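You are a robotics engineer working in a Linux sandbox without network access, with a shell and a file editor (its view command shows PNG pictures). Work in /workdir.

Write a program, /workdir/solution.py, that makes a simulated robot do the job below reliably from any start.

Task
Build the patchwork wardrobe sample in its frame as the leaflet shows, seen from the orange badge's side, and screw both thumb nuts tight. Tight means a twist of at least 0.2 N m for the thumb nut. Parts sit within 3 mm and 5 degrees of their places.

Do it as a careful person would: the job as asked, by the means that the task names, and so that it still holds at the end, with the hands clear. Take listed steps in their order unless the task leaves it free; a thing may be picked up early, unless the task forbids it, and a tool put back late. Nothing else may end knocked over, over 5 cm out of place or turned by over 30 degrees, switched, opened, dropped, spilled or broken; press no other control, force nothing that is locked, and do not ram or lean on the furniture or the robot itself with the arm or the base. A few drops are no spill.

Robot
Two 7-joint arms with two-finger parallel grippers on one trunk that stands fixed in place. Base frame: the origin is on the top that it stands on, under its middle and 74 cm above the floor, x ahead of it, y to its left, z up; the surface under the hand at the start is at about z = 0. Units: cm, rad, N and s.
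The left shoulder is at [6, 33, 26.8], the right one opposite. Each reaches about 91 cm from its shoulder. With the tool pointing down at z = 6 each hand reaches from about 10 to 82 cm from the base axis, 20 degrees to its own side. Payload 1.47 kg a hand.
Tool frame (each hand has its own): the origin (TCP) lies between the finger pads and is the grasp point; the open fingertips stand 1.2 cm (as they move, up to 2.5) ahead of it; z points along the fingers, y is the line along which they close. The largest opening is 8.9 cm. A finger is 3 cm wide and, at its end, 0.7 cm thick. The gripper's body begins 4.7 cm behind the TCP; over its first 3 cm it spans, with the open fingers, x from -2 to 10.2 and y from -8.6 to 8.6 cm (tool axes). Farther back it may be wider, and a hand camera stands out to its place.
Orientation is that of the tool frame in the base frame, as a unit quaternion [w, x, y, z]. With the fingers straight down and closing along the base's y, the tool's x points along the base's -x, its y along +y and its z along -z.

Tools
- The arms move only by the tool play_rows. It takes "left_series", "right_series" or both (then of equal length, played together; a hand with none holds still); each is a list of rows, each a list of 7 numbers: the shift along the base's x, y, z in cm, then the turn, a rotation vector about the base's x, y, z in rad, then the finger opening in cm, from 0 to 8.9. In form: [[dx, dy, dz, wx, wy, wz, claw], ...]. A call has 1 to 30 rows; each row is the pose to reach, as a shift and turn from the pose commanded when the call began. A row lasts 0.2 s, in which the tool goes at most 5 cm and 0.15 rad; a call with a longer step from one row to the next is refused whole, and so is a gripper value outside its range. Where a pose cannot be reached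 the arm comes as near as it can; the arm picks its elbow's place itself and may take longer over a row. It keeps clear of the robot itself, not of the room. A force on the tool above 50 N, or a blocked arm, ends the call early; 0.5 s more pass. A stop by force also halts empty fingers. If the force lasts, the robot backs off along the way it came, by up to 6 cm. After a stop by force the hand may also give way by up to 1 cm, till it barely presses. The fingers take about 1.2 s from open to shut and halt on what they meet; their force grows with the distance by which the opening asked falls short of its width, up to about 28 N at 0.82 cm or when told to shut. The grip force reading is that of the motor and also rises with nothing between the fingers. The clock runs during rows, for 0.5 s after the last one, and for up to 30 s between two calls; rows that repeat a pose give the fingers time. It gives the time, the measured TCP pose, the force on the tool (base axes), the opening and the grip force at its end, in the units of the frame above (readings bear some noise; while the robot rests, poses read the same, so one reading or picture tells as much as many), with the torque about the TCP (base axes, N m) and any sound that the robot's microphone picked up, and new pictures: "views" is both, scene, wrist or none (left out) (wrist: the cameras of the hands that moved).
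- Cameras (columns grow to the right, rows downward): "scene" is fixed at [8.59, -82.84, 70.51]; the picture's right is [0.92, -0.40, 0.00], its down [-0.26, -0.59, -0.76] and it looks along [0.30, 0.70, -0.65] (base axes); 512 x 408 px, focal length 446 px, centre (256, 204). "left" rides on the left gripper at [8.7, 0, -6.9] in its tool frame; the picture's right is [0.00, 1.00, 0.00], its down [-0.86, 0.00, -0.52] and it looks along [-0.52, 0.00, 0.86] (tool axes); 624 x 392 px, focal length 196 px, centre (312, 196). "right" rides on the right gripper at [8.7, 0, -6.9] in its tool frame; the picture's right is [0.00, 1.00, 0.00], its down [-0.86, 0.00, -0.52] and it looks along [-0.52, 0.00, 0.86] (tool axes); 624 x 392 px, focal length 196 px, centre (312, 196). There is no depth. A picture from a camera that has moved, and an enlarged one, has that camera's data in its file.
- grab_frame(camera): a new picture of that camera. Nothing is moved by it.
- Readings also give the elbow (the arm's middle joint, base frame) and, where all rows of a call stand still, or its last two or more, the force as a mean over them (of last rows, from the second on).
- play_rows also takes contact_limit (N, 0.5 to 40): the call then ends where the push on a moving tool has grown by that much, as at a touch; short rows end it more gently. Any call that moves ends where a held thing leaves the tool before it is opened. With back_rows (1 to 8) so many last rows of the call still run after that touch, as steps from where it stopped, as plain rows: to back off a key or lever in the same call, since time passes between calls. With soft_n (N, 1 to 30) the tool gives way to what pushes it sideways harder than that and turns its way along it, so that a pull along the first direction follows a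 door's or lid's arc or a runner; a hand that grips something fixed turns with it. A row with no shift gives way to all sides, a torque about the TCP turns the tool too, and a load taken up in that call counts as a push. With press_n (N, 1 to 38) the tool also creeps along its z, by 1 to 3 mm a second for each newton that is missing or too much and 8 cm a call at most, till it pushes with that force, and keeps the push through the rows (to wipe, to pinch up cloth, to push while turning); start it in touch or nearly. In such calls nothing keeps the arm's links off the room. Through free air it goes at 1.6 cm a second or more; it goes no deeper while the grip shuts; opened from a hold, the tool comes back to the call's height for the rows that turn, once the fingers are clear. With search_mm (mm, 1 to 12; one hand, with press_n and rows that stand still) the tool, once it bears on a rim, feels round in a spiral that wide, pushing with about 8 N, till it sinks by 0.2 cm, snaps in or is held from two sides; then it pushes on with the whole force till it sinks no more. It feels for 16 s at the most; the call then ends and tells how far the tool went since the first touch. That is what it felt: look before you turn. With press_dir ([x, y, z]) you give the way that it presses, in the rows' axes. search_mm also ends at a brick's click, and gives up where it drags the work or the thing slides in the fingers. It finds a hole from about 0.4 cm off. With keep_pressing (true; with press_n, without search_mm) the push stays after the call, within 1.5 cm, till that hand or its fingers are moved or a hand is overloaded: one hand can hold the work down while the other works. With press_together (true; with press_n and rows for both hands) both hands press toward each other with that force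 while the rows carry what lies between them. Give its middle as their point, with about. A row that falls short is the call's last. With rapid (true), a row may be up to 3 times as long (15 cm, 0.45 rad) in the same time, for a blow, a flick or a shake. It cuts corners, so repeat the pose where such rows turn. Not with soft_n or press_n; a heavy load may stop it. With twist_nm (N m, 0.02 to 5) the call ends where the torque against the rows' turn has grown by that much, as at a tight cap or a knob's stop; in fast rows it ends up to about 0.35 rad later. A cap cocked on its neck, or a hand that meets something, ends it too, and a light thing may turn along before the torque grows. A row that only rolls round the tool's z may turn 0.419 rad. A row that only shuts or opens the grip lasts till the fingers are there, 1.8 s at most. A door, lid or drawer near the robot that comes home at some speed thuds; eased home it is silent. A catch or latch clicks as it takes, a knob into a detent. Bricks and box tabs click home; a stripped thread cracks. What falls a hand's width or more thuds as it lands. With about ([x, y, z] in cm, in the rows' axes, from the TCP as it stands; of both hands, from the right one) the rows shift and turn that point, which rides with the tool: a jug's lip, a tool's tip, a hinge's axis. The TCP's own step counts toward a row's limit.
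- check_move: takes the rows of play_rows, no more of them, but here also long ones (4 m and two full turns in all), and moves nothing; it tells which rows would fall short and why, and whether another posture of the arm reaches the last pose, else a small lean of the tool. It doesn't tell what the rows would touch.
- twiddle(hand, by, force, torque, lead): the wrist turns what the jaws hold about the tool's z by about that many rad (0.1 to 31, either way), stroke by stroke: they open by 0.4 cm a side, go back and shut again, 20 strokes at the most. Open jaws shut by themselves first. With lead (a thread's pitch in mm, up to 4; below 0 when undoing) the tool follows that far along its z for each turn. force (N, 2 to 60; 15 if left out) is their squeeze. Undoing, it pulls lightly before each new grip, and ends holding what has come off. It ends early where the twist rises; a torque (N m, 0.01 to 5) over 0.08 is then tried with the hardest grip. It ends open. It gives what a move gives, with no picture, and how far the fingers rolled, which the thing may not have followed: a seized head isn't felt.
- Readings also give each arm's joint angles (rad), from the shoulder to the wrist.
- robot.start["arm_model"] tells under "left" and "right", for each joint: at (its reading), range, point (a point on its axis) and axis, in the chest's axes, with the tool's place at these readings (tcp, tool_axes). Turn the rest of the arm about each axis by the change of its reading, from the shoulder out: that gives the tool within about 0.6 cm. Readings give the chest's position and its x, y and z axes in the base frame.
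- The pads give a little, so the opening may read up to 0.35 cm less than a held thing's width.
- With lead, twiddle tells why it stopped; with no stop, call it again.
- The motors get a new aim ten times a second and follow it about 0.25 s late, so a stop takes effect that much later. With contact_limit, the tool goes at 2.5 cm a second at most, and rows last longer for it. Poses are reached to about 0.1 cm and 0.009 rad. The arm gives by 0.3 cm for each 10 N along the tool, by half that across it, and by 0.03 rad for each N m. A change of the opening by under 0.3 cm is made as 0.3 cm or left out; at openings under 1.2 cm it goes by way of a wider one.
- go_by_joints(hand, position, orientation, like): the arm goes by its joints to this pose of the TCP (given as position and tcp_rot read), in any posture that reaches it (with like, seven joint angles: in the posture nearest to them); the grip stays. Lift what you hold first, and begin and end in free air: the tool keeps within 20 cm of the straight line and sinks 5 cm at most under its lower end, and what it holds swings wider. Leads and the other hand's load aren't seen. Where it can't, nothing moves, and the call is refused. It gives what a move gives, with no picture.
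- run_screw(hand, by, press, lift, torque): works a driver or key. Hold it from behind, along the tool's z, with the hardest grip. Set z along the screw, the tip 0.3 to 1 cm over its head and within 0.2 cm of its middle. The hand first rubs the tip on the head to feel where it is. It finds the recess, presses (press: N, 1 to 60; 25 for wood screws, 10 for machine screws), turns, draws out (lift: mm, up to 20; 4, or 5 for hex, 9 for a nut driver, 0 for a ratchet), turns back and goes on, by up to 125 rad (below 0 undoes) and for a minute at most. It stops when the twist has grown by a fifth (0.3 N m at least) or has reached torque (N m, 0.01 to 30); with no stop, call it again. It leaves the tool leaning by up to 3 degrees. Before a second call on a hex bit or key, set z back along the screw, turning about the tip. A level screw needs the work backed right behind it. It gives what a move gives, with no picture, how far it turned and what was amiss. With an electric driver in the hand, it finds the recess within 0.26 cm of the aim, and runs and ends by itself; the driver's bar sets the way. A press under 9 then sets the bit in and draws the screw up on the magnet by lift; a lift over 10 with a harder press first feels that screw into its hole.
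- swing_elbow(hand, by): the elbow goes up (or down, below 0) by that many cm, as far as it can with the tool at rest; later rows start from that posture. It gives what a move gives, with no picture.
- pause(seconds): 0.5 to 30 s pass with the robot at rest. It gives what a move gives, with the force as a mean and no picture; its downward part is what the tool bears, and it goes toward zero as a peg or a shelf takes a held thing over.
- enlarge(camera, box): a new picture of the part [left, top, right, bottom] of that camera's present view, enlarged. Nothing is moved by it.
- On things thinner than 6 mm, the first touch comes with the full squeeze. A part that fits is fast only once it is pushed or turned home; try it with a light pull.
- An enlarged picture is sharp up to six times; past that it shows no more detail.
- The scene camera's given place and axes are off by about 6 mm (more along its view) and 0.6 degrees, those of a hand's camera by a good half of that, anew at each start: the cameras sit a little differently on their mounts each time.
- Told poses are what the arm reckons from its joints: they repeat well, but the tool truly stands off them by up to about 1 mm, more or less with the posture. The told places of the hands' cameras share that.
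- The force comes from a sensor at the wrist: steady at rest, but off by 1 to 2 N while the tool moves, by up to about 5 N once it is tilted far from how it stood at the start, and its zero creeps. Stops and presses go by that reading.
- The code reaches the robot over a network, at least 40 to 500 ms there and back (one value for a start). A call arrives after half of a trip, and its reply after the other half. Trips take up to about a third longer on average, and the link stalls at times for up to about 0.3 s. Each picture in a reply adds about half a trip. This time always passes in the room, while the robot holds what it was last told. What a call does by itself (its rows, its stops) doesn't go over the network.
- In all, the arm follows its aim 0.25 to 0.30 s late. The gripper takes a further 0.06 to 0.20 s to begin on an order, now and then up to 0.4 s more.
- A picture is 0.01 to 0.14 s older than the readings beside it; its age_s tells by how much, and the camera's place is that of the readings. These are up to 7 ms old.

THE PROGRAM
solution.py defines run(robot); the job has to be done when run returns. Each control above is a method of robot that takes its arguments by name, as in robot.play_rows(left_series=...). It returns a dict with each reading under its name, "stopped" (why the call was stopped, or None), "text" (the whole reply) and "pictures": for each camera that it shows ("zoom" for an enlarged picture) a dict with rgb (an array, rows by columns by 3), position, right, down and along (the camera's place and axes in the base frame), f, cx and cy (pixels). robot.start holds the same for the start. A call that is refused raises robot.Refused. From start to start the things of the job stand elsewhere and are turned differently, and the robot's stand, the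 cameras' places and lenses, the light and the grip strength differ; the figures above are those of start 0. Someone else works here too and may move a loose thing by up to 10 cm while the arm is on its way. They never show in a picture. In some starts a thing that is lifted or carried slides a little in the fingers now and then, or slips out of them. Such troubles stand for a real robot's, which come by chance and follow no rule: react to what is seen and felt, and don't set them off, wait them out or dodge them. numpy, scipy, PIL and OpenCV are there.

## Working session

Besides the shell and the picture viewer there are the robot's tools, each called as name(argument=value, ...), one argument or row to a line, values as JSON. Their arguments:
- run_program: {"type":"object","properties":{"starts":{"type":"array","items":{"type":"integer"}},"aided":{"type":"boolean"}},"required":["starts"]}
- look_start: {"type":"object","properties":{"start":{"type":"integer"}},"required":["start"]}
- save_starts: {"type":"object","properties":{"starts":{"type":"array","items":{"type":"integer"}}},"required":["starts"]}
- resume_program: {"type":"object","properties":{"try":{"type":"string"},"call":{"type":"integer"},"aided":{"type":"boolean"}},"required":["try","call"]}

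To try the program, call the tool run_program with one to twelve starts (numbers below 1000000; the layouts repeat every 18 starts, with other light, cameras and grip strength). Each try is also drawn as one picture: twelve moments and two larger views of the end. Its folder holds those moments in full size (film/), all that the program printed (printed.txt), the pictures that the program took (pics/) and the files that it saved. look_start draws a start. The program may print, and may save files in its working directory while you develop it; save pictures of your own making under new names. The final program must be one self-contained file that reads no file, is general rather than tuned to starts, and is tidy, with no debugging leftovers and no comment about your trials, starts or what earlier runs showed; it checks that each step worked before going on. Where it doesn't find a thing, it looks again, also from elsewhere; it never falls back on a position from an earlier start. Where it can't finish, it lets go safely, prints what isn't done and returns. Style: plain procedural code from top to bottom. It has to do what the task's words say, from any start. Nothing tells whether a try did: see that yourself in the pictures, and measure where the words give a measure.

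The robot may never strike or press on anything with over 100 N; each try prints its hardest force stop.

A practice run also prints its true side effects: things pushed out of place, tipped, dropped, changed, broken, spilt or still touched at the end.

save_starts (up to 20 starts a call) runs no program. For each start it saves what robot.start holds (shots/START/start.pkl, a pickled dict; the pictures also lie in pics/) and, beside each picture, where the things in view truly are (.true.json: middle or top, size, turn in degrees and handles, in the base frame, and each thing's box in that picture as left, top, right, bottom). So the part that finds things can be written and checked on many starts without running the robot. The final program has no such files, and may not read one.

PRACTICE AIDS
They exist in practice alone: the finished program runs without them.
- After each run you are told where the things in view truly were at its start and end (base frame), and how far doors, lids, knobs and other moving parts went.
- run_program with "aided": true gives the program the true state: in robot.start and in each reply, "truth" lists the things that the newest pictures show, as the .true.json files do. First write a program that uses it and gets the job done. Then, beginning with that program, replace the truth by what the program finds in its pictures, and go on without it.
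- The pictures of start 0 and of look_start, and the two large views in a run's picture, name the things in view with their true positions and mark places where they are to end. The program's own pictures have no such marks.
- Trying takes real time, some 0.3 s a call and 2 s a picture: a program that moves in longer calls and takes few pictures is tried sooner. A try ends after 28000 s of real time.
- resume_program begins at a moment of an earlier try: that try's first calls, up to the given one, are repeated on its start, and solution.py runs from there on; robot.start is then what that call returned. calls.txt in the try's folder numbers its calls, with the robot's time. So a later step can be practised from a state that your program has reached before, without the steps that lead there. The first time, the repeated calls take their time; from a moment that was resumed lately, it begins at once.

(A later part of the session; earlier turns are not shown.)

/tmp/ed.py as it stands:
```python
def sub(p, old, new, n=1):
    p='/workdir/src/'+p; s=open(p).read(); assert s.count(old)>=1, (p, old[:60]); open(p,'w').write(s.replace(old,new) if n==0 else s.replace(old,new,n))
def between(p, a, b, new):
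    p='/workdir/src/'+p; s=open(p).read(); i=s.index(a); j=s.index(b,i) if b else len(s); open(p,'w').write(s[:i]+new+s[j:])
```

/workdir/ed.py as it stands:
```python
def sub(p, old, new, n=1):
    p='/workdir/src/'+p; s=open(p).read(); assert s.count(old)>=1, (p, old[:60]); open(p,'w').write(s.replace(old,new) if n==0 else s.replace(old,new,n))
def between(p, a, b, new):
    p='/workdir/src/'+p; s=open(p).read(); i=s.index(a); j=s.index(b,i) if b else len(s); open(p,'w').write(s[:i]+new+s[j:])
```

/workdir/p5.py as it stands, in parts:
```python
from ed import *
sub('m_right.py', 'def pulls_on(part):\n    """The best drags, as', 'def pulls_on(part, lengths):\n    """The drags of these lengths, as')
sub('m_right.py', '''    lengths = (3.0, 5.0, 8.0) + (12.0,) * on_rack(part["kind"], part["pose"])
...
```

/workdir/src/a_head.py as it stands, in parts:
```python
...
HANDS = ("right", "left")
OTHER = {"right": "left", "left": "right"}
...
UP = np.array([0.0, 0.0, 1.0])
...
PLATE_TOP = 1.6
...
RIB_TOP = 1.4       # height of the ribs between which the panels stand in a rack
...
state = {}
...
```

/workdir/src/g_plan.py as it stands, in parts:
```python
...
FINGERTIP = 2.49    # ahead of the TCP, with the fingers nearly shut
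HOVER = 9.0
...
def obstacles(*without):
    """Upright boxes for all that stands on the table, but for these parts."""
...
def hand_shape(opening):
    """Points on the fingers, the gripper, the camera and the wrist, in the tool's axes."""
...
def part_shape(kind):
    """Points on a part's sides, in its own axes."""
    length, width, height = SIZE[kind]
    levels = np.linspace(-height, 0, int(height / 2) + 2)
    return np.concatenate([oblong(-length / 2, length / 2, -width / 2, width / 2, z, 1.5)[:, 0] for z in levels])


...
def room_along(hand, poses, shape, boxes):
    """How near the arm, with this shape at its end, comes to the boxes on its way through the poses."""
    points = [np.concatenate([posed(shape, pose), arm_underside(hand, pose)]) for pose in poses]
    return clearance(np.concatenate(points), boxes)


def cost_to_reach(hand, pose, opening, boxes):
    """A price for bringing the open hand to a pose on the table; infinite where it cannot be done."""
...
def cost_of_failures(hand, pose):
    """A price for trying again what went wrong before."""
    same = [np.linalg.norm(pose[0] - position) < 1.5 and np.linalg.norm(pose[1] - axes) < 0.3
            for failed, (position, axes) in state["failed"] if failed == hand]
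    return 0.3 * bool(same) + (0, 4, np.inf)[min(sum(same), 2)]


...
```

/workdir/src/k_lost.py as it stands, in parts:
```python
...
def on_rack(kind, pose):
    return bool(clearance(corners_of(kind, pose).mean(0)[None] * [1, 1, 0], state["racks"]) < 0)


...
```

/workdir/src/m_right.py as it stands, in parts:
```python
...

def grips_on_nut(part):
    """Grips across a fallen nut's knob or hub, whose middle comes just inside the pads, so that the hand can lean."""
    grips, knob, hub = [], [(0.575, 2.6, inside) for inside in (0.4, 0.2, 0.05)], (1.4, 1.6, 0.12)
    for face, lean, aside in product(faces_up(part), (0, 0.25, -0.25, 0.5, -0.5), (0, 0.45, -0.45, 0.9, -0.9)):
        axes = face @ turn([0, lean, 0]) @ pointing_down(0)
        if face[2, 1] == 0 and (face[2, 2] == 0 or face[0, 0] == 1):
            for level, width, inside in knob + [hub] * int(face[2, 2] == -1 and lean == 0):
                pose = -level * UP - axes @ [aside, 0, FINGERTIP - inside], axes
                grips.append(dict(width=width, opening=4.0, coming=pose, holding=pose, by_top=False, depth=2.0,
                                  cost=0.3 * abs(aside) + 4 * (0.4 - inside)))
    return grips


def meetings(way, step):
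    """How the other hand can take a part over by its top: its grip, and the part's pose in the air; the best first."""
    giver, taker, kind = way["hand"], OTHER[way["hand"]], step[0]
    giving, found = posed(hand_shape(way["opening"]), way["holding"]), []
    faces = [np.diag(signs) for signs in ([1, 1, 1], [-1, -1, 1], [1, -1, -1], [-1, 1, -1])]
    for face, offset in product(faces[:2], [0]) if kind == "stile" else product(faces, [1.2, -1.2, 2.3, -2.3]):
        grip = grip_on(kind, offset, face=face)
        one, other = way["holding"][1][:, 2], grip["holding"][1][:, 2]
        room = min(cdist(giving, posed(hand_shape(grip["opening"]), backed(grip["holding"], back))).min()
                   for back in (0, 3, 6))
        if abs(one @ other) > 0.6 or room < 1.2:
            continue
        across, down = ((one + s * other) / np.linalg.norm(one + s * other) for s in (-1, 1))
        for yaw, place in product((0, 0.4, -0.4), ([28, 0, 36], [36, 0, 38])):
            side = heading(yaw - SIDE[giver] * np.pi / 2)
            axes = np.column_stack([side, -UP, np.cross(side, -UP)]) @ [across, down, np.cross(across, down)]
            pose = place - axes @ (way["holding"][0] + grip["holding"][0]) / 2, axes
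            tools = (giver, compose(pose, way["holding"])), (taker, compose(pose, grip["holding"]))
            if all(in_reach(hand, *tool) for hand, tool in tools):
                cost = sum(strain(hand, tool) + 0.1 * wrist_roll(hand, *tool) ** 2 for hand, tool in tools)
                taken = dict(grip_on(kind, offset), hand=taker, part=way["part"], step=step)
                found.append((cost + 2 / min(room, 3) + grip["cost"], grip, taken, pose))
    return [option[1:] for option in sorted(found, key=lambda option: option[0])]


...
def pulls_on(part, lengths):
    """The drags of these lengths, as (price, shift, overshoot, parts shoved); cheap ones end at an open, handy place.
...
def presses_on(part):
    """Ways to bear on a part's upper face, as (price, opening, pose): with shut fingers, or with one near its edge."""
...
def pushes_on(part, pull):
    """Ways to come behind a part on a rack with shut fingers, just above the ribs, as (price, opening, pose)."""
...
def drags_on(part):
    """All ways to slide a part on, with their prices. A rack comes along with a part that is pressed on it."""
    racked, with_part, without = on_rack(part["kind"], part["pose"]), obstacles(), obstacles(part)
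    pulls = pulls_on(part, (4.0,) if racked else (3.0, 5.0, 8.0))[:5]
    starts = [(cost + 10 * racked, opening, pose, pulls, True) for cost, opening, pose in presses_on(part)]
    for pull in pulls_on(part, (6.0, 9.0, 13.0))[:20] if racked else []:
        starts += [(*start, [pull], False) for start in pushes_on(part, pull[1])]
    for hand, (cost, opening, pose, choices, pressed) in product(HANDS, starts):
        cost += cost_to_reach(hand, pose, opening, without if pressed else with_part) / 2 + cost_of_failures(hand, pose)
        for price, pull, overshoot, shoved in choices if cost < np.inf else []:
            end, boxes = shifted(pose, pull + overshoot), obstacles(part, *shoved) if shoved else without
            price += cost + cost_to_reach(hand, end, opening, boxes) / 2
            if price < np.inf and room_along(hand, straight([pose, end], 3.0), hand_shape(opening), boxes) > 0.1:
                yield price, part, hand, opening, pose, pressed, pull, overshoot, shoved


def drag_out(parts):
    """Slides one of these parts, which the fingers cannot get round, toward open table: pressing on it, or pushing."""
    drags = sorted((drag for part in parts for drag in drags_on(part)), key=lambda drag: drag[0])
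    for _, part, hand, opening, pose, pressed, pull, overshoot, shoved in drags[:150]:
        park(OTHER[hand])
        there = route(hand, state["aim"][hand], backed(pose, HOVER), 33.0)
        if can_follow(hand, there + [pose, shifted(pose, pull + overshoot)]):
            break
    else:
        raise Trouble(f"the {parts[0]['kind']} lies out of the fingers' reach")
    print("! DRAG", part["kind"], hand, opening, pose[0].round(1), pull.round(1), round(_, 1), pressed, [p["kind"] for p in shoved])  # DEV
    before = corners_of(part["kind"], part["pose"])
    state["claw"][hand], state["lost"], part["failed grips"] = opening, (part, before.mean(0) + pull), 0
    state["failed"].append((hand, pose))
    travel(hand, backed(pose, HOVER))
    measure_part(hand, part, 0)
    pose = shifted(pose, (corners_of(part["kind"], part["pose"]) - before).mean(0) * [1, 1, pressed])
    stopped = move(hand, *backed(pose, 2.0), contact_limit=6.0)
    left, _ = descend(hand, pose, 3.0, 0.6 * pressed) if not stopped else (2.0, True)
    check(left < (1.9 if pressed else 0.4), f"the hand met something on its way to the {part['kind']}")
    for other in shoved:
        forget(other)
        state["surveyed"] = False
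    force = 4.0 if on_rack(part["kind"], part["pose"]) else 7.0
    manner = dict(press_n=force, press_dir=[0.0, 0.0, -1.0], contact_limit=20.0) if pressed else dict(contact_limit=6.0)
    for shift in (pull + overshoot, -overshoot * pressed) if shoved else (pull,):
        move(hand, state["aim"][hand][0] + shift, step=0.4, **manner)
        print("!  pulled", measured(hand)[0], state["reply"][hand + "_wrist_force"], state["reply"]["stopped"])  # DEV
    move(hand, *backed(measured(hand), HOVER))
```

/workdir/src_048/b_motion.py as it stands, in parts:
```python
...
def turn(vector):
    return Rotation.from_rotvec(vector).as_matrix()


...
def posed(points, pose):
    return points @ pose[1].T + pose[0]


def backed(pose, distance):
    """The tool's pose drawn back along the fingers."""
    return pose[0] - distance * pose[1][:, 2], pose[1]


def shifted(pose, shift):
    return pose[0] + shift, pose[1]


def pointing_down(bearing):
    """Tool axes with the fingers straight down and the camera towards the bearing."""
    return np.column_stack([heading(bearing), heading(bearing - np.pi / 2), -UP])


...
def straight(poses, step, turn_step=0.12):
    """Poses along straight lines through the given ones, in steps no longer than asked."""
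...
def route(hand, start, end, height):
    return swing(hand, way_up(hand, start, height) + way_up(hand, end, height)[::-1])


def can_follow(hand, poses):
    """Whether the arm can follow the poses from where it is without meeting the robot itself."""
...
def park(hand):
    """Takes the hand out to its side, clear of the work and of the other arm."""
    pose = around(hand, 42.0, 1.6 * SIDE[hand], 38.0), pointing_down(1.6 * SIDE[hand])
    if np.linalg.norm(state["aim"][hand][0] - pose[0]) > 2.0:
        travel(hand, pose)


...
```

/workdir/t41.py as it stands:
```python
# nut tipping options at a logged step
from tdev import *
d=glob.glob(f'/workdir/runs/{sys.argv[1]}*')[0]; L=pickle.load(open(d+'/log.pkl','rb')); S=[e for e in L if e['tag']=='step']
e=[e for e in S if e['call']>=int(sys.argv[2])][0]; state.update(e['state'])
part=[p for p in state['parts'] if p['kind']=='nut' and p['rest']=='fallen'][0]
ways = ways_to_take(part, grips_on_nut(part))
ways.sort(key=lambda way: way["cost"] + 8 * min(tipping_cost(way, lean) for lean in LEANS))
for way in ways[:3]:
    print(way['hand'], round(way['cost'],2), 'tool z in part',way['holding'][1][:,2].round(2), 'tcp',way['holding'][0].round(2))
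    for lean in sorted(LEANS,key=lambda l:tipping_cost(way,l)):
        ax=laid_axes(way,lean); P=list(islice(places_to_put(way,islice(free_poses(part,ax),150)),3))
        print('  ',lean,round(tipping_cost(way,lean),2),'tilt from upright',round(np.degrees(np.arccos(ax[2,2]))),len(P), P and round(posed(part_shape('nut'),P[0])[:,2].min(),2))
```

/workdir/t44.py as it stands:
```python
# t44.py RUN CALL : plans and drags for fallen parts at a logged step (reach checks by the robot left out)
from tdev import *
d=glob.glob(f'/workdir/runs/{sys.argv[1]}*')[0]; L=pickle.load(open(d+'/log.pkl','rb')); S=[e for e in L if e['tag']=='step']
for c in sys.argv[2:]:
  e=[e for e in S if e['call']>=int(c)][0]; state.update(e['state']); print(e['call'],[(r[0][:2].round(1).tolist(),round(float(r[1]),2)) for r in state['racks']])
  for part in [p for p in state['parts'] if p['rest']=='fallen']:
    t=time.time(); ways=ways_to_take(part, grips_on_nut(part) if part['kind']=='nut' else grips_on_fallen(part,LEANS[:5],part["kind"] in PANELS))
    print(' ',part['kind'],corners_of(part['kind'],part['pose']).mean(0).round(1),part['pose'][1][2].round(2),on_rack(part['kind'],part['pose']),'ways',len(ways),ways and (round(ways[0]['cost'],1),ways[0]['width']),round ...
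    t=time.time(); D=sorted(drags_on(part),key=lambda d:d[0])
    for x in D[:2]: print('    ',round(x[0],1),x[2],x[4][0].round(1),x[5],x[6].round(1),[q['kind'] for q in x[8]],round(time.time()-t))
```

```bash
cd /workdir; cat > p6.py <<'EOF'
from ed import *
between('m_right.py', 'def grips_on_nut(', 'def meetings(', '''def grips_on_nut(part):
    """Grips across a fallen nut's knob or hub, whose middle comes just inside the pads, so that the hand can lean."""
    grips, knob, hub = [], [(0.575, 2.6, inside) for inside in (0.4, 0.2, 0.05)], (1.4, 1.6, 0.12)
    upward = part["pose"][1][2]
    for tilt, bearing, lean in product((0, np.pi / 2, np.pi), (0, np.pi), (0, 0.25, -0.25, 0.5, -0.5)):
        face = turn(np.arctan2(upward[1], upward[0]) * UP) @ turn([0, tilt, 0])
        axes = face @ turn([0, lean, 0]) @ pointing_down(bearing)
        holds = knob + [hub] * (tilt == np.pi and lean == 0) if face[:, 2] @ upward > 0.5 else []
        for (level, width, inside), aside in product(holds, (0, 0.45, -0.45, 0.9, -0.9)):
            pose = -level * UP - axes @ [aside, 0, FINGERTIP - inside], axes
            grips.append(dict(width=width, opening=width + 0.7 + 1.75 * inside, coming=pose, holding=pose,
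                              by_top=False, depth=2.0, cost=0.3 * abs(aside) + 4 * (0.4 - inside)))
    return grips


''')
sub('m_right.py', '''            if price < np.inf and room_along(hand, straight([pose, end], 3.0), hand_shape(opening), boxes) > 0.1:
''', '''            if price < np.inf:
''')
sub('m_right.py', '''    for _, part, hand, opening, pose, pressed, pull, overshoot, shoved in drags[:150]:
        park(OTHER[hand])
        there = route(hand, state["aim"][hand], backed(pose, HOVER), 33.0)
        if can_follow(hand, there + [pose, shifted(pose, pull + overshoot)]):
            break
''', '''    for _, part, hand, opening, pose, pressed, pull, overshoot, shoved in drags[:200]:
        ends = [pose, shifted(pose, pull + overshoot)]
        if room_along(hand, straight(ends, 2.0), hand_shape(opening), obstacles(part, *shoved)) > 0.1:
            park(OTHER[hand])
            if can_follow(hand, route(hand, state["aim"][hand], backed(pose, HOVER), 33.0) + ends):
                break
''')
EOF
python3 p6.py; timeout 400 python3 /tmp/prof.py; python3 t41.py 049_start202 2209 | head -4; python3 t41.py 049_start202 2979 | head -4;  cat src/x_dev.py src/z_rack.py > /tmp/dev.py; ./build.sh /tmp/dev.py; python3 lint.py | grep -v DEV | head
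```

```text
[ 25.7 -45.7   1.3] 150 0 [] 1
Counter({'steep': 1500, 'reach': 560, 'table': 289, '[ 21.8 -42.5   1.2]': 48, '[ 40.4 -43.9  23.7]': 3}) [(np.float64(0.01), 2.6, [0.0, -0.0, -1.0], np.float64(1.21)), (np.float64(0.01), 2.6, [0.0, -0.0, -1.0], np.float64(1.21))] [-0.98  0.22 -0.  ]
[30.8  1.7  2. ] 310 48 (np.float64(3.0), 1.6) 12
Counter({'steep': 2100, '[33.8  3.3  1.4]': 1240, 'table': 1136, 'reach': 474, '[ 0.  0. 60.]': 6, '[40.4 -8.1 23.7]': 4}) [(np.float64(0.64), 1.6, [-0.54, 0.02, -0.84], np.float64(2.04)), (np.float64(0.64), 1.6, [-0.54, 0.02, -0.84], np.float64(2.04))] [-0.54  0.02 -0.84]
left 1.87 tool z in part [ 0.07 -0.47  0.88] tcp [-0.12  0.77 -2.93]
   -1.0 0.21 tilt from upright 94 3 0.25
   -0.8 0.31 tilt from upright 106 3 0.0
   -0.55 0.5 tilt from upright 120 3 0.0
unused global copy
unused local run robot
undefined print TEXT
undefined print BRIEF
undefined zoom_pictures _zoom
undefined zoom_pictures SHOTS
undefined _logged SHOTS
undefined _logged SHOTS
undefined _logged LOG
undefined get_ready HOOKTraceback (most recent call last):
  File "/workdir/t41.py", line 5, in <module>
    part=[p for p in state['parts'] if p['kind']=='nut' and p['rest']=='fallen'][0]
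         ~~~~~~~~~~~~~~~~~~~~~~~~~~~~~~~~~~~~~~~~~~~~~~~~~~~~~~~~~~~~~~~~~~~~~~~^^^
IndexError: list index out of range
```

```bash
cd /workdir; cat > p7.py <<'EOF'
from ed import *
between('m_right.py', 'def pushes_on(', 'def drag_out(', '''def pushes_on(part, pull):
    """Ways to come behind a part with shut fingers, over the table, a rack or the plate, as (price, opening, pose)."""
    way, points = pull / np.linalg.norm(pull), posed(part_shape(part["kind"]), part["pose"])
    for quarter, height in product(range(4), (0.3, RIB_TOP + 0.2, PLATE_TOP + 0.3)):
        upper = points[points[:, 2] > height + 0.15]
        if len(upper) and points[:, 2].min() < height + 0.3:
            rear = upper[upper @ way < (upper @ way).min() + 1.0].mean(0)
            tip = rear + ((points @ way).min() - rear @ way - (2.2, 1.8)[quarter % 2]) * way
            axes = pointing_down(np.arctan2(way[1], way[0]) + quarter * np.pi / 2)
            yield 2 * (quarter % 2 == 0) + 0.5 * height, 0.0, backed((np.r_[tip[:2], height], axes), FINGERTIP)


def drags_on(part):
    """All ways to slide a part on, with their prices. Under a press a nut may roll, and a rack comes along."""
    racked, with_part, without = on_rack(part["kind"], part["pose"]), obstacles(), obstacles(part)
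    pulls = pulls_on(part, (4.0,) if racked else (3.0, 5.0, 8.0))[:5]
    extra = 10 if racked or part["kind"] == "nut" else -4
    starts = [(cost + extra, opening, pose, pulls, True) for cost, opening, pose in presses_on(part)]
    for pull in pulls_on(part, (6.0, 9.0, 13.0))[:20]:
        starts += [(*start, [pull], False) for start in pushes_on(part, pull[1])]
    for hand, (cost, opening, pose, choices, pressed) in product(HANDS, starts):
        cost += cost_to_reach(hand, pose, opening, without if pressed else with_part) / 2 + cost_of_failures(hand, pose)
        for price, pull, overshoot, shoved in choices if cost < np.inf else []:
            end, boxes = shifted(pose, pull + overshoot), obstacles(part, *shoved) if shoved else without
            price += cost + cost_to_reach(hand, end, opening, boxes) / 2
            if price < np.inf:
                yield price, part, hand, opening, pose, pressed, pull, overshoot, shoved


''')
EOF
python3 p7.py; sed -i "s/for part in \[p for p in state\['parts'\] if p\['rest'\]=='fallen'\]/for part in [p for p in state['parts'] if p['rest']=='fallen' and p['kind']!='strip']/" t44.py; (timeout 280 python3 -u t44.py 049_start193 1195 1278 > /tmp/o1.txt &); timeout 280 python3 -u t44.py 049_start196 1431 | cut -c1-200; sleep 5; cat /tmp/o1.txt
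```

```text
1431 [([33.7, -59.2], 1.77), ([33.8, 3.3], 1.55)]
  nut [ 25.7 -45.7   1.3] [ 0.  1. -0.] False ways 0 [] 1
     -0.2 right [ 26.7 -42.7   4.4] False [-2.3 -5.5  0. ] [] 21
     -0.1 right [ 26.7 -42.7   4.4] False [ -5. -12.   0.] [] 21
  nut [30.8  1.7  2. ] [ 0.21 -0.5  -0.84] True ways 48 (np.float64(3.0), 1.6) 12
     -0.8 right [31.  -1.8  4.4] False [ 0.3 13.   0. ] [] 31
     -0.8 right [31.  -1.8  4.4] False [ 0.3 13.   0. ] [] 31
1195 [([38.3, -3.9], 1.55), ([34.8, 53.9], 1.5)]
  low [38.6 -3.3  1.6] [ 0.01 -0.92  0.38] True ways 0 [] 2
     14.1 left [38.1 -3.3  4.6] True [-0.1 -4.   0. ] [] 8
     14.1 left [38.1 -3.3  4.6] True [-0.1 -4.   0. ] [] 8
1278 [([38.3, -3.9], 1.55), ([34.8, 53.9], 1.5)]
  low [38.7 -8.   1.6] [-0.    0.94  0.35] True ways 8 (np.float64(2.0), np.float64(2.8)) 2
     14.7 right [37.8 -8.   4.3] True [0.1 4.  0. ] [] 10
     14.7 right [37.8 -8.   4.3] True [0.1 4.  0. ] [] 10
```

```bash
cd /workdir; ls; cat build.sh final.sh; wc -l src/*.py; cat src/z_rack.py
```

```text
build.sh
calib.pkl
devlib.py
drill.sh
ds.py
e1.py
e2.py
e3.py
e4.py
e5.py
e6.py
e7.py
ed.py
final.sh
fitdev.py
fits.pkl
good_047.py
good_048.py
layouts.txt
lint.py
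mk.sh
mkresume.py
mont.py
nuts.pkl
ov.py
p1.py
p2.py
p3.py
p4.py
p5.py
p6.py
p7.py
pics
proto.py
refit.py
resume.pkl
runs
shots
solution.py
src
src_048
src_v1
start0
stitch.py
t1.py
t10.py
t11.py
t12.py
t13.py
t14.py
t15.py
t16.py
t17.py
t18.py
t19.py
t2.py
t20.py
t21.py
t22.py
t23.py
t24.py
t25.py
t26.py
t27.py
t28.py
t29.py
t3.py
t30.py
t31.py
t32.py
t33.py
t34.py
t35.py
t36.py
t37.py
t38.py
t39.py
t4.py
t40.py
t41.py
t42.py
t43.py
t44.py
t45.py
t46.py
t5.py
t6.py
t7.py
t8.py
t9.py
tcal.py
tdev.py
#!/bin/bash
# build.sh [extra file]  : concatenates the sources
cd /workdir; cat src/[a-w]_*.py $1 > solution.py; python3 -m pyflakes solution.py 2>/dev/null; python3 -c "import ast;ast.parse(open('solution.py').read())"
#!/bin/sh
cd /workdir; cat src/[a-w]_*.py | grep -v '# DEV$' > solution.py
    67 src/a_head.py
   288 src/b_motion.py
    51 src/c_camera.py
   105 src/d_edges.py
   116 src/e_shapes.py
   364 src/f_survey.py
   285 src/g_plan.py
   201 src/h_handle.py
   170 src/i_build.py
   338 src/k_lost.py
   255 src/m_right.py
   205 src/w_run.py
    94 src/x_dev.py
    55 src/y_drill.py
    48 src/z_rack.py
  2642 total


# ---- DEV drill: drops onto the racks
RNG, _set_in, COUNT = None, set_in, Counter()
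ALL = [s for steps in LEAFLET for s in steps]
LEAFLET = [[("nut", "black", 1)], [("low", "brown", 0)], [("medium", "white", 0)], [("low", "dark", 0)]]
DRILL_DROPS = {"nut": 4, "low": 2, "medium": 2}


def steps_left():
    return list(ALL)


def set_in(plan):
    global RNG
    RNG = RNG or np.random.default_rng(int(robot.start["pictures"]["scene"]["rgb"].sum()))
    kind, hand, key = plan["step"][0], plan["hand"], plan["step"][:2]
    if robot.n > 2600:
        raise SystemExit
    if COUNT[key] >= DRILL_DROPS[kind]:
        put_down(plan); LEAFLET.pop(0); state.update(tries=0, failed=[], trying=None)
        if not LEAFLET:
            print("left: drill done"); raise SystemExit
        return
    if kind == "nut":    # the other nut only stands in the way
        for other in parts_for(plan["step"]):
            other["spare"] = True
    racks = sorted(state["racks"], key=lambda r: RNG.random())
    for rack in racks * 8:
        p = placed(RNG.uniform(-1, 1, 3) * [2.5, rack[3] - 2, 0], rack[0], rack[1])
        lean, bearing = 0, rack[1] + RNG.uniform(-0.25, 0.25) + np.pi * RNG.integers(2)
        p[2] = SIZE[kind][2] + 2 + RNG.uniform(8, 16)
        if kind == "nut":
            lean, bearing = -RNG.uniform(0.3, 1.0), polar(hand, p)[1] + RNG.uniform(-1, 1)
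            if COUNT[key] % 2 == 0:
                p[:2] = state["free spots"][np.argmin(np.linalg.norm(state["free spots"] - [25, 10 * SIDE[hand], 0], axis=1))][:2]; p[2] = 9
        elif any(abs((q["pose"][0] - p) @ heading(rack[1] + np.pi / 2)) < 2.0 and np.linalg.norm((q["pose"][0] - p)[:2]) < 8 for q in state["parts"]):
            continue
        pose = p, pointing_down(bearing) @ turn([0, lean, 0] if kind == "nut" else [RNG.uniform(-0.3, 0.3), 0, 0])
        if in_reach(hand, *pose) and room_along(hand, [pose], hand_shape(3), obstacles()) > 2 and can_carry(pose):
            carry(pose); set_claw(hand, plan["opening"]); COUNT[key] += 1
            state.update(tries=0, failed=[], trying=None); print("!INJECT", key, p.round())
            raise Trouble("injected")
    COUNT[key] = 9; put_down(plan)


def parts_for(step):
    return [part for part in state["parts"] if (part["kind"], part["colour"]) == step[:2] and not part.get("spare")]
```

```bash
cd /workdir; cat src/x_dev.py src/z_rack.py > /tmp/dev.py; ./build.sh /tmp/dev.py; cat src/k_lost.py
```

```text
# ---------------------------------------------------------------- finding a part that fell or was moved

VOXEL = 0.4
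SWARM = 20000


def covered_by(picture, things):
    """Which pixels the boxes of these parts, each given as (kind, pose), cover."""
    mask = np.zeros(picture["rgb"].shape[:2], np.float32)
    for kind, pose in things:
        corners = corners_of(kind, pose, 0.25)
        if view_of(picture, corners)[1].any():
            cv2.fillConvexPoly(mask, cv2.convexHull(np.int32(project(picture, corners))), 1)
    return mask


def likeness(colours, name):
    """From 1 down to 0.1: how well colours, taken against the table's, suit any face of a part of this colour."""
    def distance(usual, spread):
        off = colours @ np.float32([[1, 0, 0], [-1, 1, 1], [0, -1, 0]]) - usual
        off[..., 2] = np.maximum(2 * (off[..., 2] - 0.3), -off[..., 2] - 0.6).clip(0)
        return np.linalg.norm(off / spread, axis=-1)

    own, from_wood = distance(*COLOURS[name]), distance(*COLOURS["brown"])
    return np.clip(1.6 - 0.4 * own - 0.8 * np.maximum(own - from_wood, 0), 0.1, 1)


def new_in(picture, old, colour, blanked):
    """How surely each pixel shows something of this colour that the old picture, with some parts blanked, does not."""
    corners = np.float32([[100, 100], [500, 100], [500, 300], [100, 300]])
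    before = project(old, np.array([on_plane(picture, pixel, 1.0) for pixel in corners]))
    warp = cv2.getPerspectiveTransform(np.float32(before - 0.5), corners - 0.5)
    then = cv2.warpPerspective(old["rgb"], warp, old["rgb"].shape[1::-1], borderMode=cv2.BORDER_REPLICATE)
    then, now = (cv2.GaussianBlur(logarithms(rgb), (0, 0), 0.8) - state["table"][picture["hand"]]
                 for rgb in (then, picture["rgb"]))
    then[covered_by(picture, blanked) > 0] = 0
    mix = np.float32([[1, -1, 0], [0, 1, -1], [0, 0.35, 0]]).T
    change = np.min([np.linalg.norm((now - np.roll(then, (x, y), (0, 1))) @ mix, axis=2)
                     for x in (-1, 0, 1) for y in (-1, 0, 1)], axis=0)
    return np.float32(np.clip(17 * change - 0.6, 0, 1) * ~looks_bare(now) * likeness(now, colour))


def newly_filled(pictures, part, corner, counts):
    """For a block of space, the share of the views in which each cell lies in line with something new."""
    cells = np.float32(corner + VOXEL * np.indices(counts).reshape(3, counts[0], -1).transpose(1, 2, 0))
    total, weights = np.zeros(cells.shape[:2]), np.full(cells.shape[:2], 0.2)
    alike, explained = [], list(state["seated"])
    explained += [(other["kind"], other["pose"]) for other in state["parts"] if other["colour"] == part["colour"]]
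    for kind, colour, pose in state["first parts"]:
        if all(np.linalg.norm(pose[0] - other["pose"][0]) > 1 for other in state["parts"]):
            (alike if (kind, colour) == (part["kind"], part["colour"]) else explained).append((kind, pose))
    for picture, old in zip(pictures, state["first pictures"]):
        pixels, weight = view_of(picture, cells)
        if weight.max() > 0.1:
            weight *= 1 - sample(covered_by(picture, explained), pixels)[..., 0]
            total += weight * sample(new_in(picture, old, part["colour"], alike), pixels)[..., 0]
            weights += weight
    return (total / weights).reshape(counts)


def resting_turns(chance, count):
    """Turns, by chance, in which a box lies about level on any of its faces."""
    return (Rotation.from_rotvec(chance.normal(size=(count, 3)) * [0.22, 0.22, 0])
            * Rotation.from_rotvec(chance.uniform(-np.pi, np.pi, (count, 1)) * UP)
            * FACES[chance.integers(len(FACES), size=count)])


def fittest(middles, scores, count, district):
    """Which are the best so many, with no more than a fifth of them from one district."""
    order = np.argsort(-scores)
    place = (middles[order, :2] // district) @ [1, 1000]
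    by_place, rank = np.argsort(place, kind="stable"), np.zeros(len(order))
    rank[by_place] = np.arange(len(order)) - np.searchsorted(place[by_place], place[by_place])
    return order[rank < count / 5][:count]


def climb(kind, rate, middles, turns, steps, district):
    """Improves a swarm of boxes by chance steps, dropping the worst; gives their middles, turns and scores."""
    size, chance, scores = np.array(SIZE[kind]), np.random.default_rng(0), rate(middles, turns)
    lever = (np.roll(size, 1) + np.roll(size, 2)) / 2
    for step in steps:
        best = fittest(middles, scores, int(400 + 4000 * step ** 2), district)
        middles, turns, scores = middles[best], turns[best], scores[best]
        moved = middles + 0.6 * step * chance.normal(size=middles.shape)
        turned = turns * Rotation.from_rotvec(step * chance.normal(size=middles.shape) / lever)
        tried = rate(moved, turned)
        better = tried > scores
        middles[better], scores = moved[better], np.maximum(tried, scores)
        turns = Rotation.from_quat(np.where(better[:, None], turned.as_quat(), turns.as_quat()))
    return middles, turns, scores


def distinct_poses(kind, middles, turns, scores):
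    """The unlike poses in a swarm, each with its score, the best first."""
    found = []
    for i in np.argsort(-scores):
        pose = compose((middles[i], turns[i].as_matrix()), (SIZE[kind][2] / 2 * UP, np.eye(3)))
        if len(found) < 120 and all(unlike(kind, pose, other) > 0.6 for _, other in found):
            found.append((scores[i], pose))
    return found


def likely_poses(kind, filled, corner):
    """The poses in which a part's box best covers the newly filled space, each with a score."""
    def rate(middles, turns):
        cells = (middles[:, None] + points @ turns.as_matrix().transpose(0, 2, 1) - corner) / VOXEL
        lowest = middles[:, 2] - np.abs(turns.as_matrix()[:, 2]) @ size / 2
        floating = (np.abs(lowest) + np.maximum(lowest - 2, 0)).clip(0, 6)
        return ndimage.map_coordinates(filled, cells.transpose(2, 0, 1), order=1) @ weights - 0.04 * floating

    size, chance = np.array(SIZE[kind]), np.random.default_rng(0)
    inside = lattice(np.linspace(0.2 - s / 2, s / 2 - 0.2, min(int(s / 1.5) + 2, 9)) for s in size)
    outside = np.concatenate([inside[inside[:, i] * s == inside[:, i].max()] + s * 1.2 * np.eye(3)[i]
                              for i in range(3) for s in (-1, 1)])
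    points = np.concatenate([inside, outside])
    weights = np.r_[np.full(len(inside), 1 / len(inside)), np.full(len(outside), -0.5 / len(outside))]
    odds = ndimage.gaussian_filter(filled, 1.0).ravel() ** 5 + 1e-12
    cells = np.unravel_index(chance.choice(len(odds), SWARM, p=odds / odds.sum()), filled.shape)
    middles, turns = corner + VOXEL * np.transpose(cells), resting_turns(chance, SWARM)
    return distinct_poses(kind, *climb(kind, rate, middles, turns, np.geomspace(0.8, 0.05, 80), 12.0))


def edge_maps(picture, colour, blur):
    """Blurred maps of a picture: two for its edges' doubled direction, their density, and the colour's likeness."""
    colours = cv2.GaussianBlur(logarithms(picture["rgb"]), (0, 0), 1.0)
    colours -= state["table"][picture["hand"]]
    doubled = ((cv2.Scharr(colours, -1, 1, 0) + 1j * cv2.Scharr(colours, -1, 0, 1)) ** 2).sum(2)
    doubled *= 0.9 * blur / (cv2.dilate(np.abs(doubled), np.ones((5, 5))) + 1.0)
    maps = np.dstack([doubled.real, doubled.imag, np.abs(doubled), likeness(colours, colour) * ~looks_bare(colours)])
    maps = cv2.GaussianBlur(np.float32(maps), (0, 0), blur)
    maps[..., :3] /= np.maximum(maps[..., 2:3], 1)
    return maps


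def outlined_poses(pictures, part, middle):
    """The poses near a place in which a part has edges round it, and its colour and no edges within."""
    def rate(middles, turns):
        axes, score = turns.as_matrix(), 0
        spots = middles[:, None] + points @ axes.transpose(0, 2, 1)
        for picture, field in zip(pictures, fields):
            one, other, within = np.split(project(picture, spots), [len(ends), 2 * len(ends)], axis=1)
            eyes = ((picture["position"] - middles)[:, None] @ axes)[:, 0]
            facing = (np.tensordot(eyes, normals, (1, 2)) > (normals * ends[:, :1]).sum(2)).sum(2)
            shown = facing == 1 if kind == "nut" else facing > 0
            wanted = -np.exp(2j * np.angle((other - one) @ [1, 1j]))
            edges = ((sample(field, (one + other) / 2)[..., :2] @ [1, -1j]) * wanted).real * in_view(picture, one)
            score += (edges * shown).sum(1) / shown.sum(1)
            score += sample(field, within)[..., 2:].mean(1) @ [-0.5 * (len(inside) > 3), 0.5]
        lowest = middles[:, 2] - np.abs(axes[:, 2]) @ size / 2
        taken = (cdist(middles, known) < 0.8 * size.min()).any(1)
        return score / len(pictures) - 0.1 * np.abs(lowest - lowest.clip(0, 1.7)) - 0.5 * taken

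    kind, size, chance = part["kind"], np.array(SIZE[part["kind"]]), np.random.default_rng(0)
    known = np.reshape([corners_of(other["kind"], other["pose"]).mean(0) for other in state["parts"]], (-1, 3))
    ends, normals = edges_of(kind)
    ends = ends + size[2] / 2 * UP
    inside = lattice(np.linspace(-0.3 * s, 0.3 * s, 3) if s > 2.5 else [0] for s in size)
    points = np.concatenate([ends[:, 0], ends[:, 1], inside])
    middles, turns = middle + 2.5 * chance.normal(size=(SWARM, 3)), resting_turns(chance, SWARM)
    middles[:, 2] = np.abs(turns.as_matrix()[:, 2]) @ size / 2 + chance.uniform(0, 1.7, SWARM)
    for blur, first, last in ((0.45, 0.9, 0.35), (0.22, 0.35, 0.15), (0.1, 0.15, 0.04)):
        fields = [edge_maps(view, part["colour"], blur * view["f"] / np.linalg.norm(view["position"] - middle))
                  for view in pictures]
        middles, turns, scores = climb(kind, rate, middles, turns, np.geomspace(first, last, 26), 2.0)
    return [pose for _, pose in distinct_poses(kind, middles, turns, scores)[:3]]


def unlike(kind, pose, other):
    """How far a part's corners in one pose lie from the nearest of those in another."""
    return np.linalg.norm(corners_of(kind, pose)[:, None] - corners_of(kind, other), axis=2).min(1).max()


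def fit_pose(pictures, kind, pose, shift, tilt):
    """Fits a part's whole pose, known to about this shift and tilt, to pictures; also gives how well it fits."""
    def moved(figures):
        return middle + figures[:3] + turn(figures[3:]) @ (pose[0] - middle), turn(figures[3:]) @ pose[1]

    middle = corners_of(kind, pose).mean(0)
    views = [dict(view, shape=part_seen_from(kind, (view["position"] - pose[0]) @ pose[1])) for view in pictures]
    spread = np.r_[shift * np.ones(3), tilt * np.ones(3)]
    figures, share = fit_outline(views, lambda figures, view: posed(view["shape"], moved(figures)), np.zeros(6), spread,
                                 [(np.max(shift), 0.3), (0.2, 0.2), *FINE])
    return moved(figures), share


def turned_ways(kind, pose):
    """The poses that fill about the same space as this one, but show otherwise."""
    size, found = np.array(SIZE[kind]), {}
    if kind == "nut":
        return [with_axes(kind, pose, pose[1] @ turn([flip, 0, 0]) @ turn(lobes * UP))
                for flip in (0, np.pi) for lobes in (0, -0.35, 0.35)]
    for face in FACES.as_matrix().round():
        if np.abs(np.abs(face @ size) - size).max() < 1.0:
            ends = face[:, 2] * (kind == "stile")
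            found[(*np.abs(face @ size), *ends)] = with_axes(kind, pose, pose[1] @ face)
    return list(found.values())


def levelled(kind, pose):
    """The nearest pose, with the same middle, in which one of the part's faces is level."""
    upward = max((*pose[1].T, *-pose[1].T), key=lambda axis: axis[2])
    return with_axes(kind, pose, turn(shortest_turn(upward, UP)) @ pose[1])


def on_rack(kind, pose):
    return bool(clearance(corners_of(kind, pose).mean(0)[None] * [1, 1, 0], state["racks"]) < 0)


def lying_flat(kind, pose):
    """The nearest poses in which a part rests with a face on the table, or on what stands there under its middle."""
    pose = levelled(kind, pose)
    corners, floors = corners_of(kind, pose), [STAND_FLOOR * (kind == "stile" and pose[1][2, 2] > 0.5)]
    floors += [RACK_FLOOR, RIB_TOP] * on_rack(kind, pose)
    floors += [PLATE_TOP] * int(clearance(corners.mean(0)[None] * [1, 1, 0], [frame_box(4.5, 20.0)]) < 0)
    return [shifted(pose, (floor - corners[:, 2].min()) * UP) for floor in floors]


def inner_points(kind, pose):
    corners = posed(0.6 * cube(0 * UP, SIZE[kind]) - SIZE[kind][2] / 2 * UP, pose)
    return np.linspace(corners, corners[::-1], 5).reshape(-1, 3)


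def is_sunk(kind, pose):
    """Whether a part in this pose would be inside the frame's base or a rack, whose ribs show much like a panel."""
    inner = inner_points(kind, pose)
    return (clearance(inner, [frame_box(4.5, 20.0, PLATE_TOP), frame_box(1.2, 19.0, SILL)]) < -0.2
            or clearance(inner.mean(0)[None] + 0.4 * (kind not in PANELS) * UP, state["racks"]) < -0.1)


def best_fit(pictures, kind, guesses):
    """The pose near any of the guesses that suits the pictures best, and how well; lying flat is the likelier."""
    ways = [way for pose in guesses for way in turned_ways(kind, pose)]
    flat = [fit_pose(pictures, kind, pose, [0.7, 0.7, 0.03], [0.003, 0.003, 0.15])
            for way in ways for pose in lying_flat(kind, way)]
    free = [fit_pose(pictures, kind, way, 0.5, 0.15) for way in ways]
    free += [fit_pose(pictures, kind, levelled(kind, way), 0.6, 0.05) for way in ways]
    free += [fit_pose(pictures, kind, shifted(pose, rise * UP), 0.4, 0.08) for rise in (-0.4, 0, 0.4)
             for pose, _ in sorted(free, key=lambda fit: -fit[1])[:3]]
    return max(flat + [(pose, share - 0.08) for pose, share in free], key=lambda fit: fit[1] - is_sunk(kind, fit[0]))


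def close_pictures(corners):
    """Enlarged pictures of a place from several sides from which nothing hides it."""
    middle, pictures, boxes = corners.mean(0), [], obstacles()
    for hand in sorted(HANDS, key=lambda hand: abs(polar(hand, middle)[0] - 42)):
        if len(pictures) < 3:
            park(OTHER[hand])
            relax(hand)
            for roll in (-2.1, -0.7, 0.7, 2.1):
                pose = viewpoint(hand, middle, polar(hand, middle)[1] + roll, 41.0)
                sight = np.linspace(middle, posed(CAMERA, pose), 60)[6:]
                if (in_reach(hand, *pose) and polar(OTHER[hand], pose[0])[0] > 27 and clearance(sight, boxes) > -0.1
                        and can_follow(hand, route(hand, state["aim"][hand], pose, 33.0))):
                    travel(hand, pose)
                    pictures += zoom_pictures(hand, corners)
    return pictures


def noted(part, pose):
    """The part's record for a pose in which it was found."""
    kind, height = part["kind"], SIZE[part["kind"]][2]
    if kind not in ("stile", "nut") and pose[1][2, 2] < 0:
        pose = compose(pose, (-height * UP, turn([np.pi, 0, 0])))
    rest, floor = ("stand", STAND_FLOOR) if kind == "stile" else ("table", 0.0)
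    if pose[1][2, 2] < np.cos(0.08) or abs(pose[0][2] - height - floor) > 0.2:
        return dict(part, pose=pose, rest="fallen")
    return dict(part, pose=(pose[0], turn(shortest_turn(pose[1][:, 2], UP)) @ pose[1]), rest=rest)


def doubt_about(part, pose, pictures):
    """What speaks against a place for the part: things that are there, another colour, an earlier miss."""
    kind, inner = part["kind"], inner_points(part["kind"], pose)
    others = state["seated"] + [(other["kind"], other["pose"]) for other in state["parts"]]
    if (is_sunk(kind, pose) or in_robot(inner.mean(0))
            or any(unlike(kind, pose, other) < 0.8 for name, other in others if name == kind)):
        return 1.0
    within = [(np.abs(posed(inner, inverse(other)) + SIZE[name][2] / 2 * UP) < np.divide(SIZE[name], 2)).all(1).mean()
              for name, other in others]
    colours = [seen_from_above(view, inner[None])[0][0] - state["table"][view["hand"]] for view in pictures]
    alike = np.mean(sorted(likeness(colour, part["colour"]).mean() for colour in colours)[-2:])
    misses = sum(unlike(kind, pose, other) < 2 for name, other in state["missed"] if name == kind)
    print("  like", round(alike, 2), misses)  # DEV
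    off_colour = max((0.65 if kind == "nut" else 0.9) - alike, 0)
    wood_on_wood = part["colour"] == "brown" and on_rack(kind, pose)
    return min(max(within, default=0), 0.3) + 1.2 * off_colour + 0.1 * (min(misses, 2) + wood_on_wood)


def places_to_look(part, near, pictures):
    """Groups of poses to try for a lost part: near where it was lost, where it stood, and then farther off."""
    kind, tried = part["kind"], []
    stood = state["empty stands"] if kind == "stile" else [part["pose"]] if "pose" in part else []
    matches = find_parts(pictures, [(kind, part["colour"])] * 3, 0.08)
    upright = [match["pose"] for match in matches[:1] if match["score"] > 0.2]
    faint = [[match["pose"]] for match in matches[len(upright):]]
    upright += [pose for pose in stood if all(unlike(kind, pose, other) > 1 for other in upright)]
    for half in (26.0, 50.0):
        corner = np.r_[near[:2] - half, 0]
        filled = newly_filled(pictures, part, corner, (int(2 * half / VOXEL),) * 2 + (int(24 / VOXEL),))
        guesses, groups = [pose for score, pose in likely_poses(kind, filled, corner) if score > 0.25], []
        for pose in guesses:
            if len(groups) < 4 and all(unlike(kind, pose, other) > 4 for other in tried):
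                tried.append(pose)
                groups.append([other for other in guesses if unlike(kind, other, pose) < 3][:6])
        yield from groups[:1] + [[pose] for pose in upright] + groups[1:]
        upright = []
    yield from faint


def look_closely(part, guesses):
    """The part's pose near these guesses, and how sure it is."""
    kind, corners = part["kind"], corners_of(part["kind"], guesses[0], 2.0)
    views = close_pictures(corners)
    if not views:
        return None, 0
    outlined = outlined_poses(views, part, corners.mean(0))
    if kind == "nut":
        tilts = [0 * UP] + [np.pi / 2 * heading(angle) for angle in np.arange(5) * np.pi / 5]
        guesses, outlined = [with_axes(kind, outlined[0], turn(tilt)) for tilt in tilts], outlined[:1]
    pose, share = best_fit(views, kind, guesses + outlined)
    print("! SEARCH", kind, corners_of(kind, pose).mean(0).round(1), pose[1][2].round(2), round(share, 2), round(doubt_about(part, pose, views), 2))  # DEV
    return pose, share - doubt_about(part, pose, views)


def search(part, near):
    """Looks over the table for a lost part, and closely at the likely places; tells whether it was found."""
    pictures = look_round(state["first shift"])
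    map_table(pictures)
    pose, sureness = None, 0.45
    for number, guesses in enumerate(places_to_look(part, near, pictures)):
        pose, sureness = max((pose, sureness), look_closely(part, guesses), key=lambda found: found[1])
        if sureness > (0.7 if part["kind"] in BARS and number < 2 else 0.6):
            break
    if pose:
        state["parts"].append(noted(part, pose))
        state["empty stands"] = [stand for stand in state["empty stands"] if np.linalg.norm(stand[0] - pose[0]) > 2]
    return bool(pose)
```

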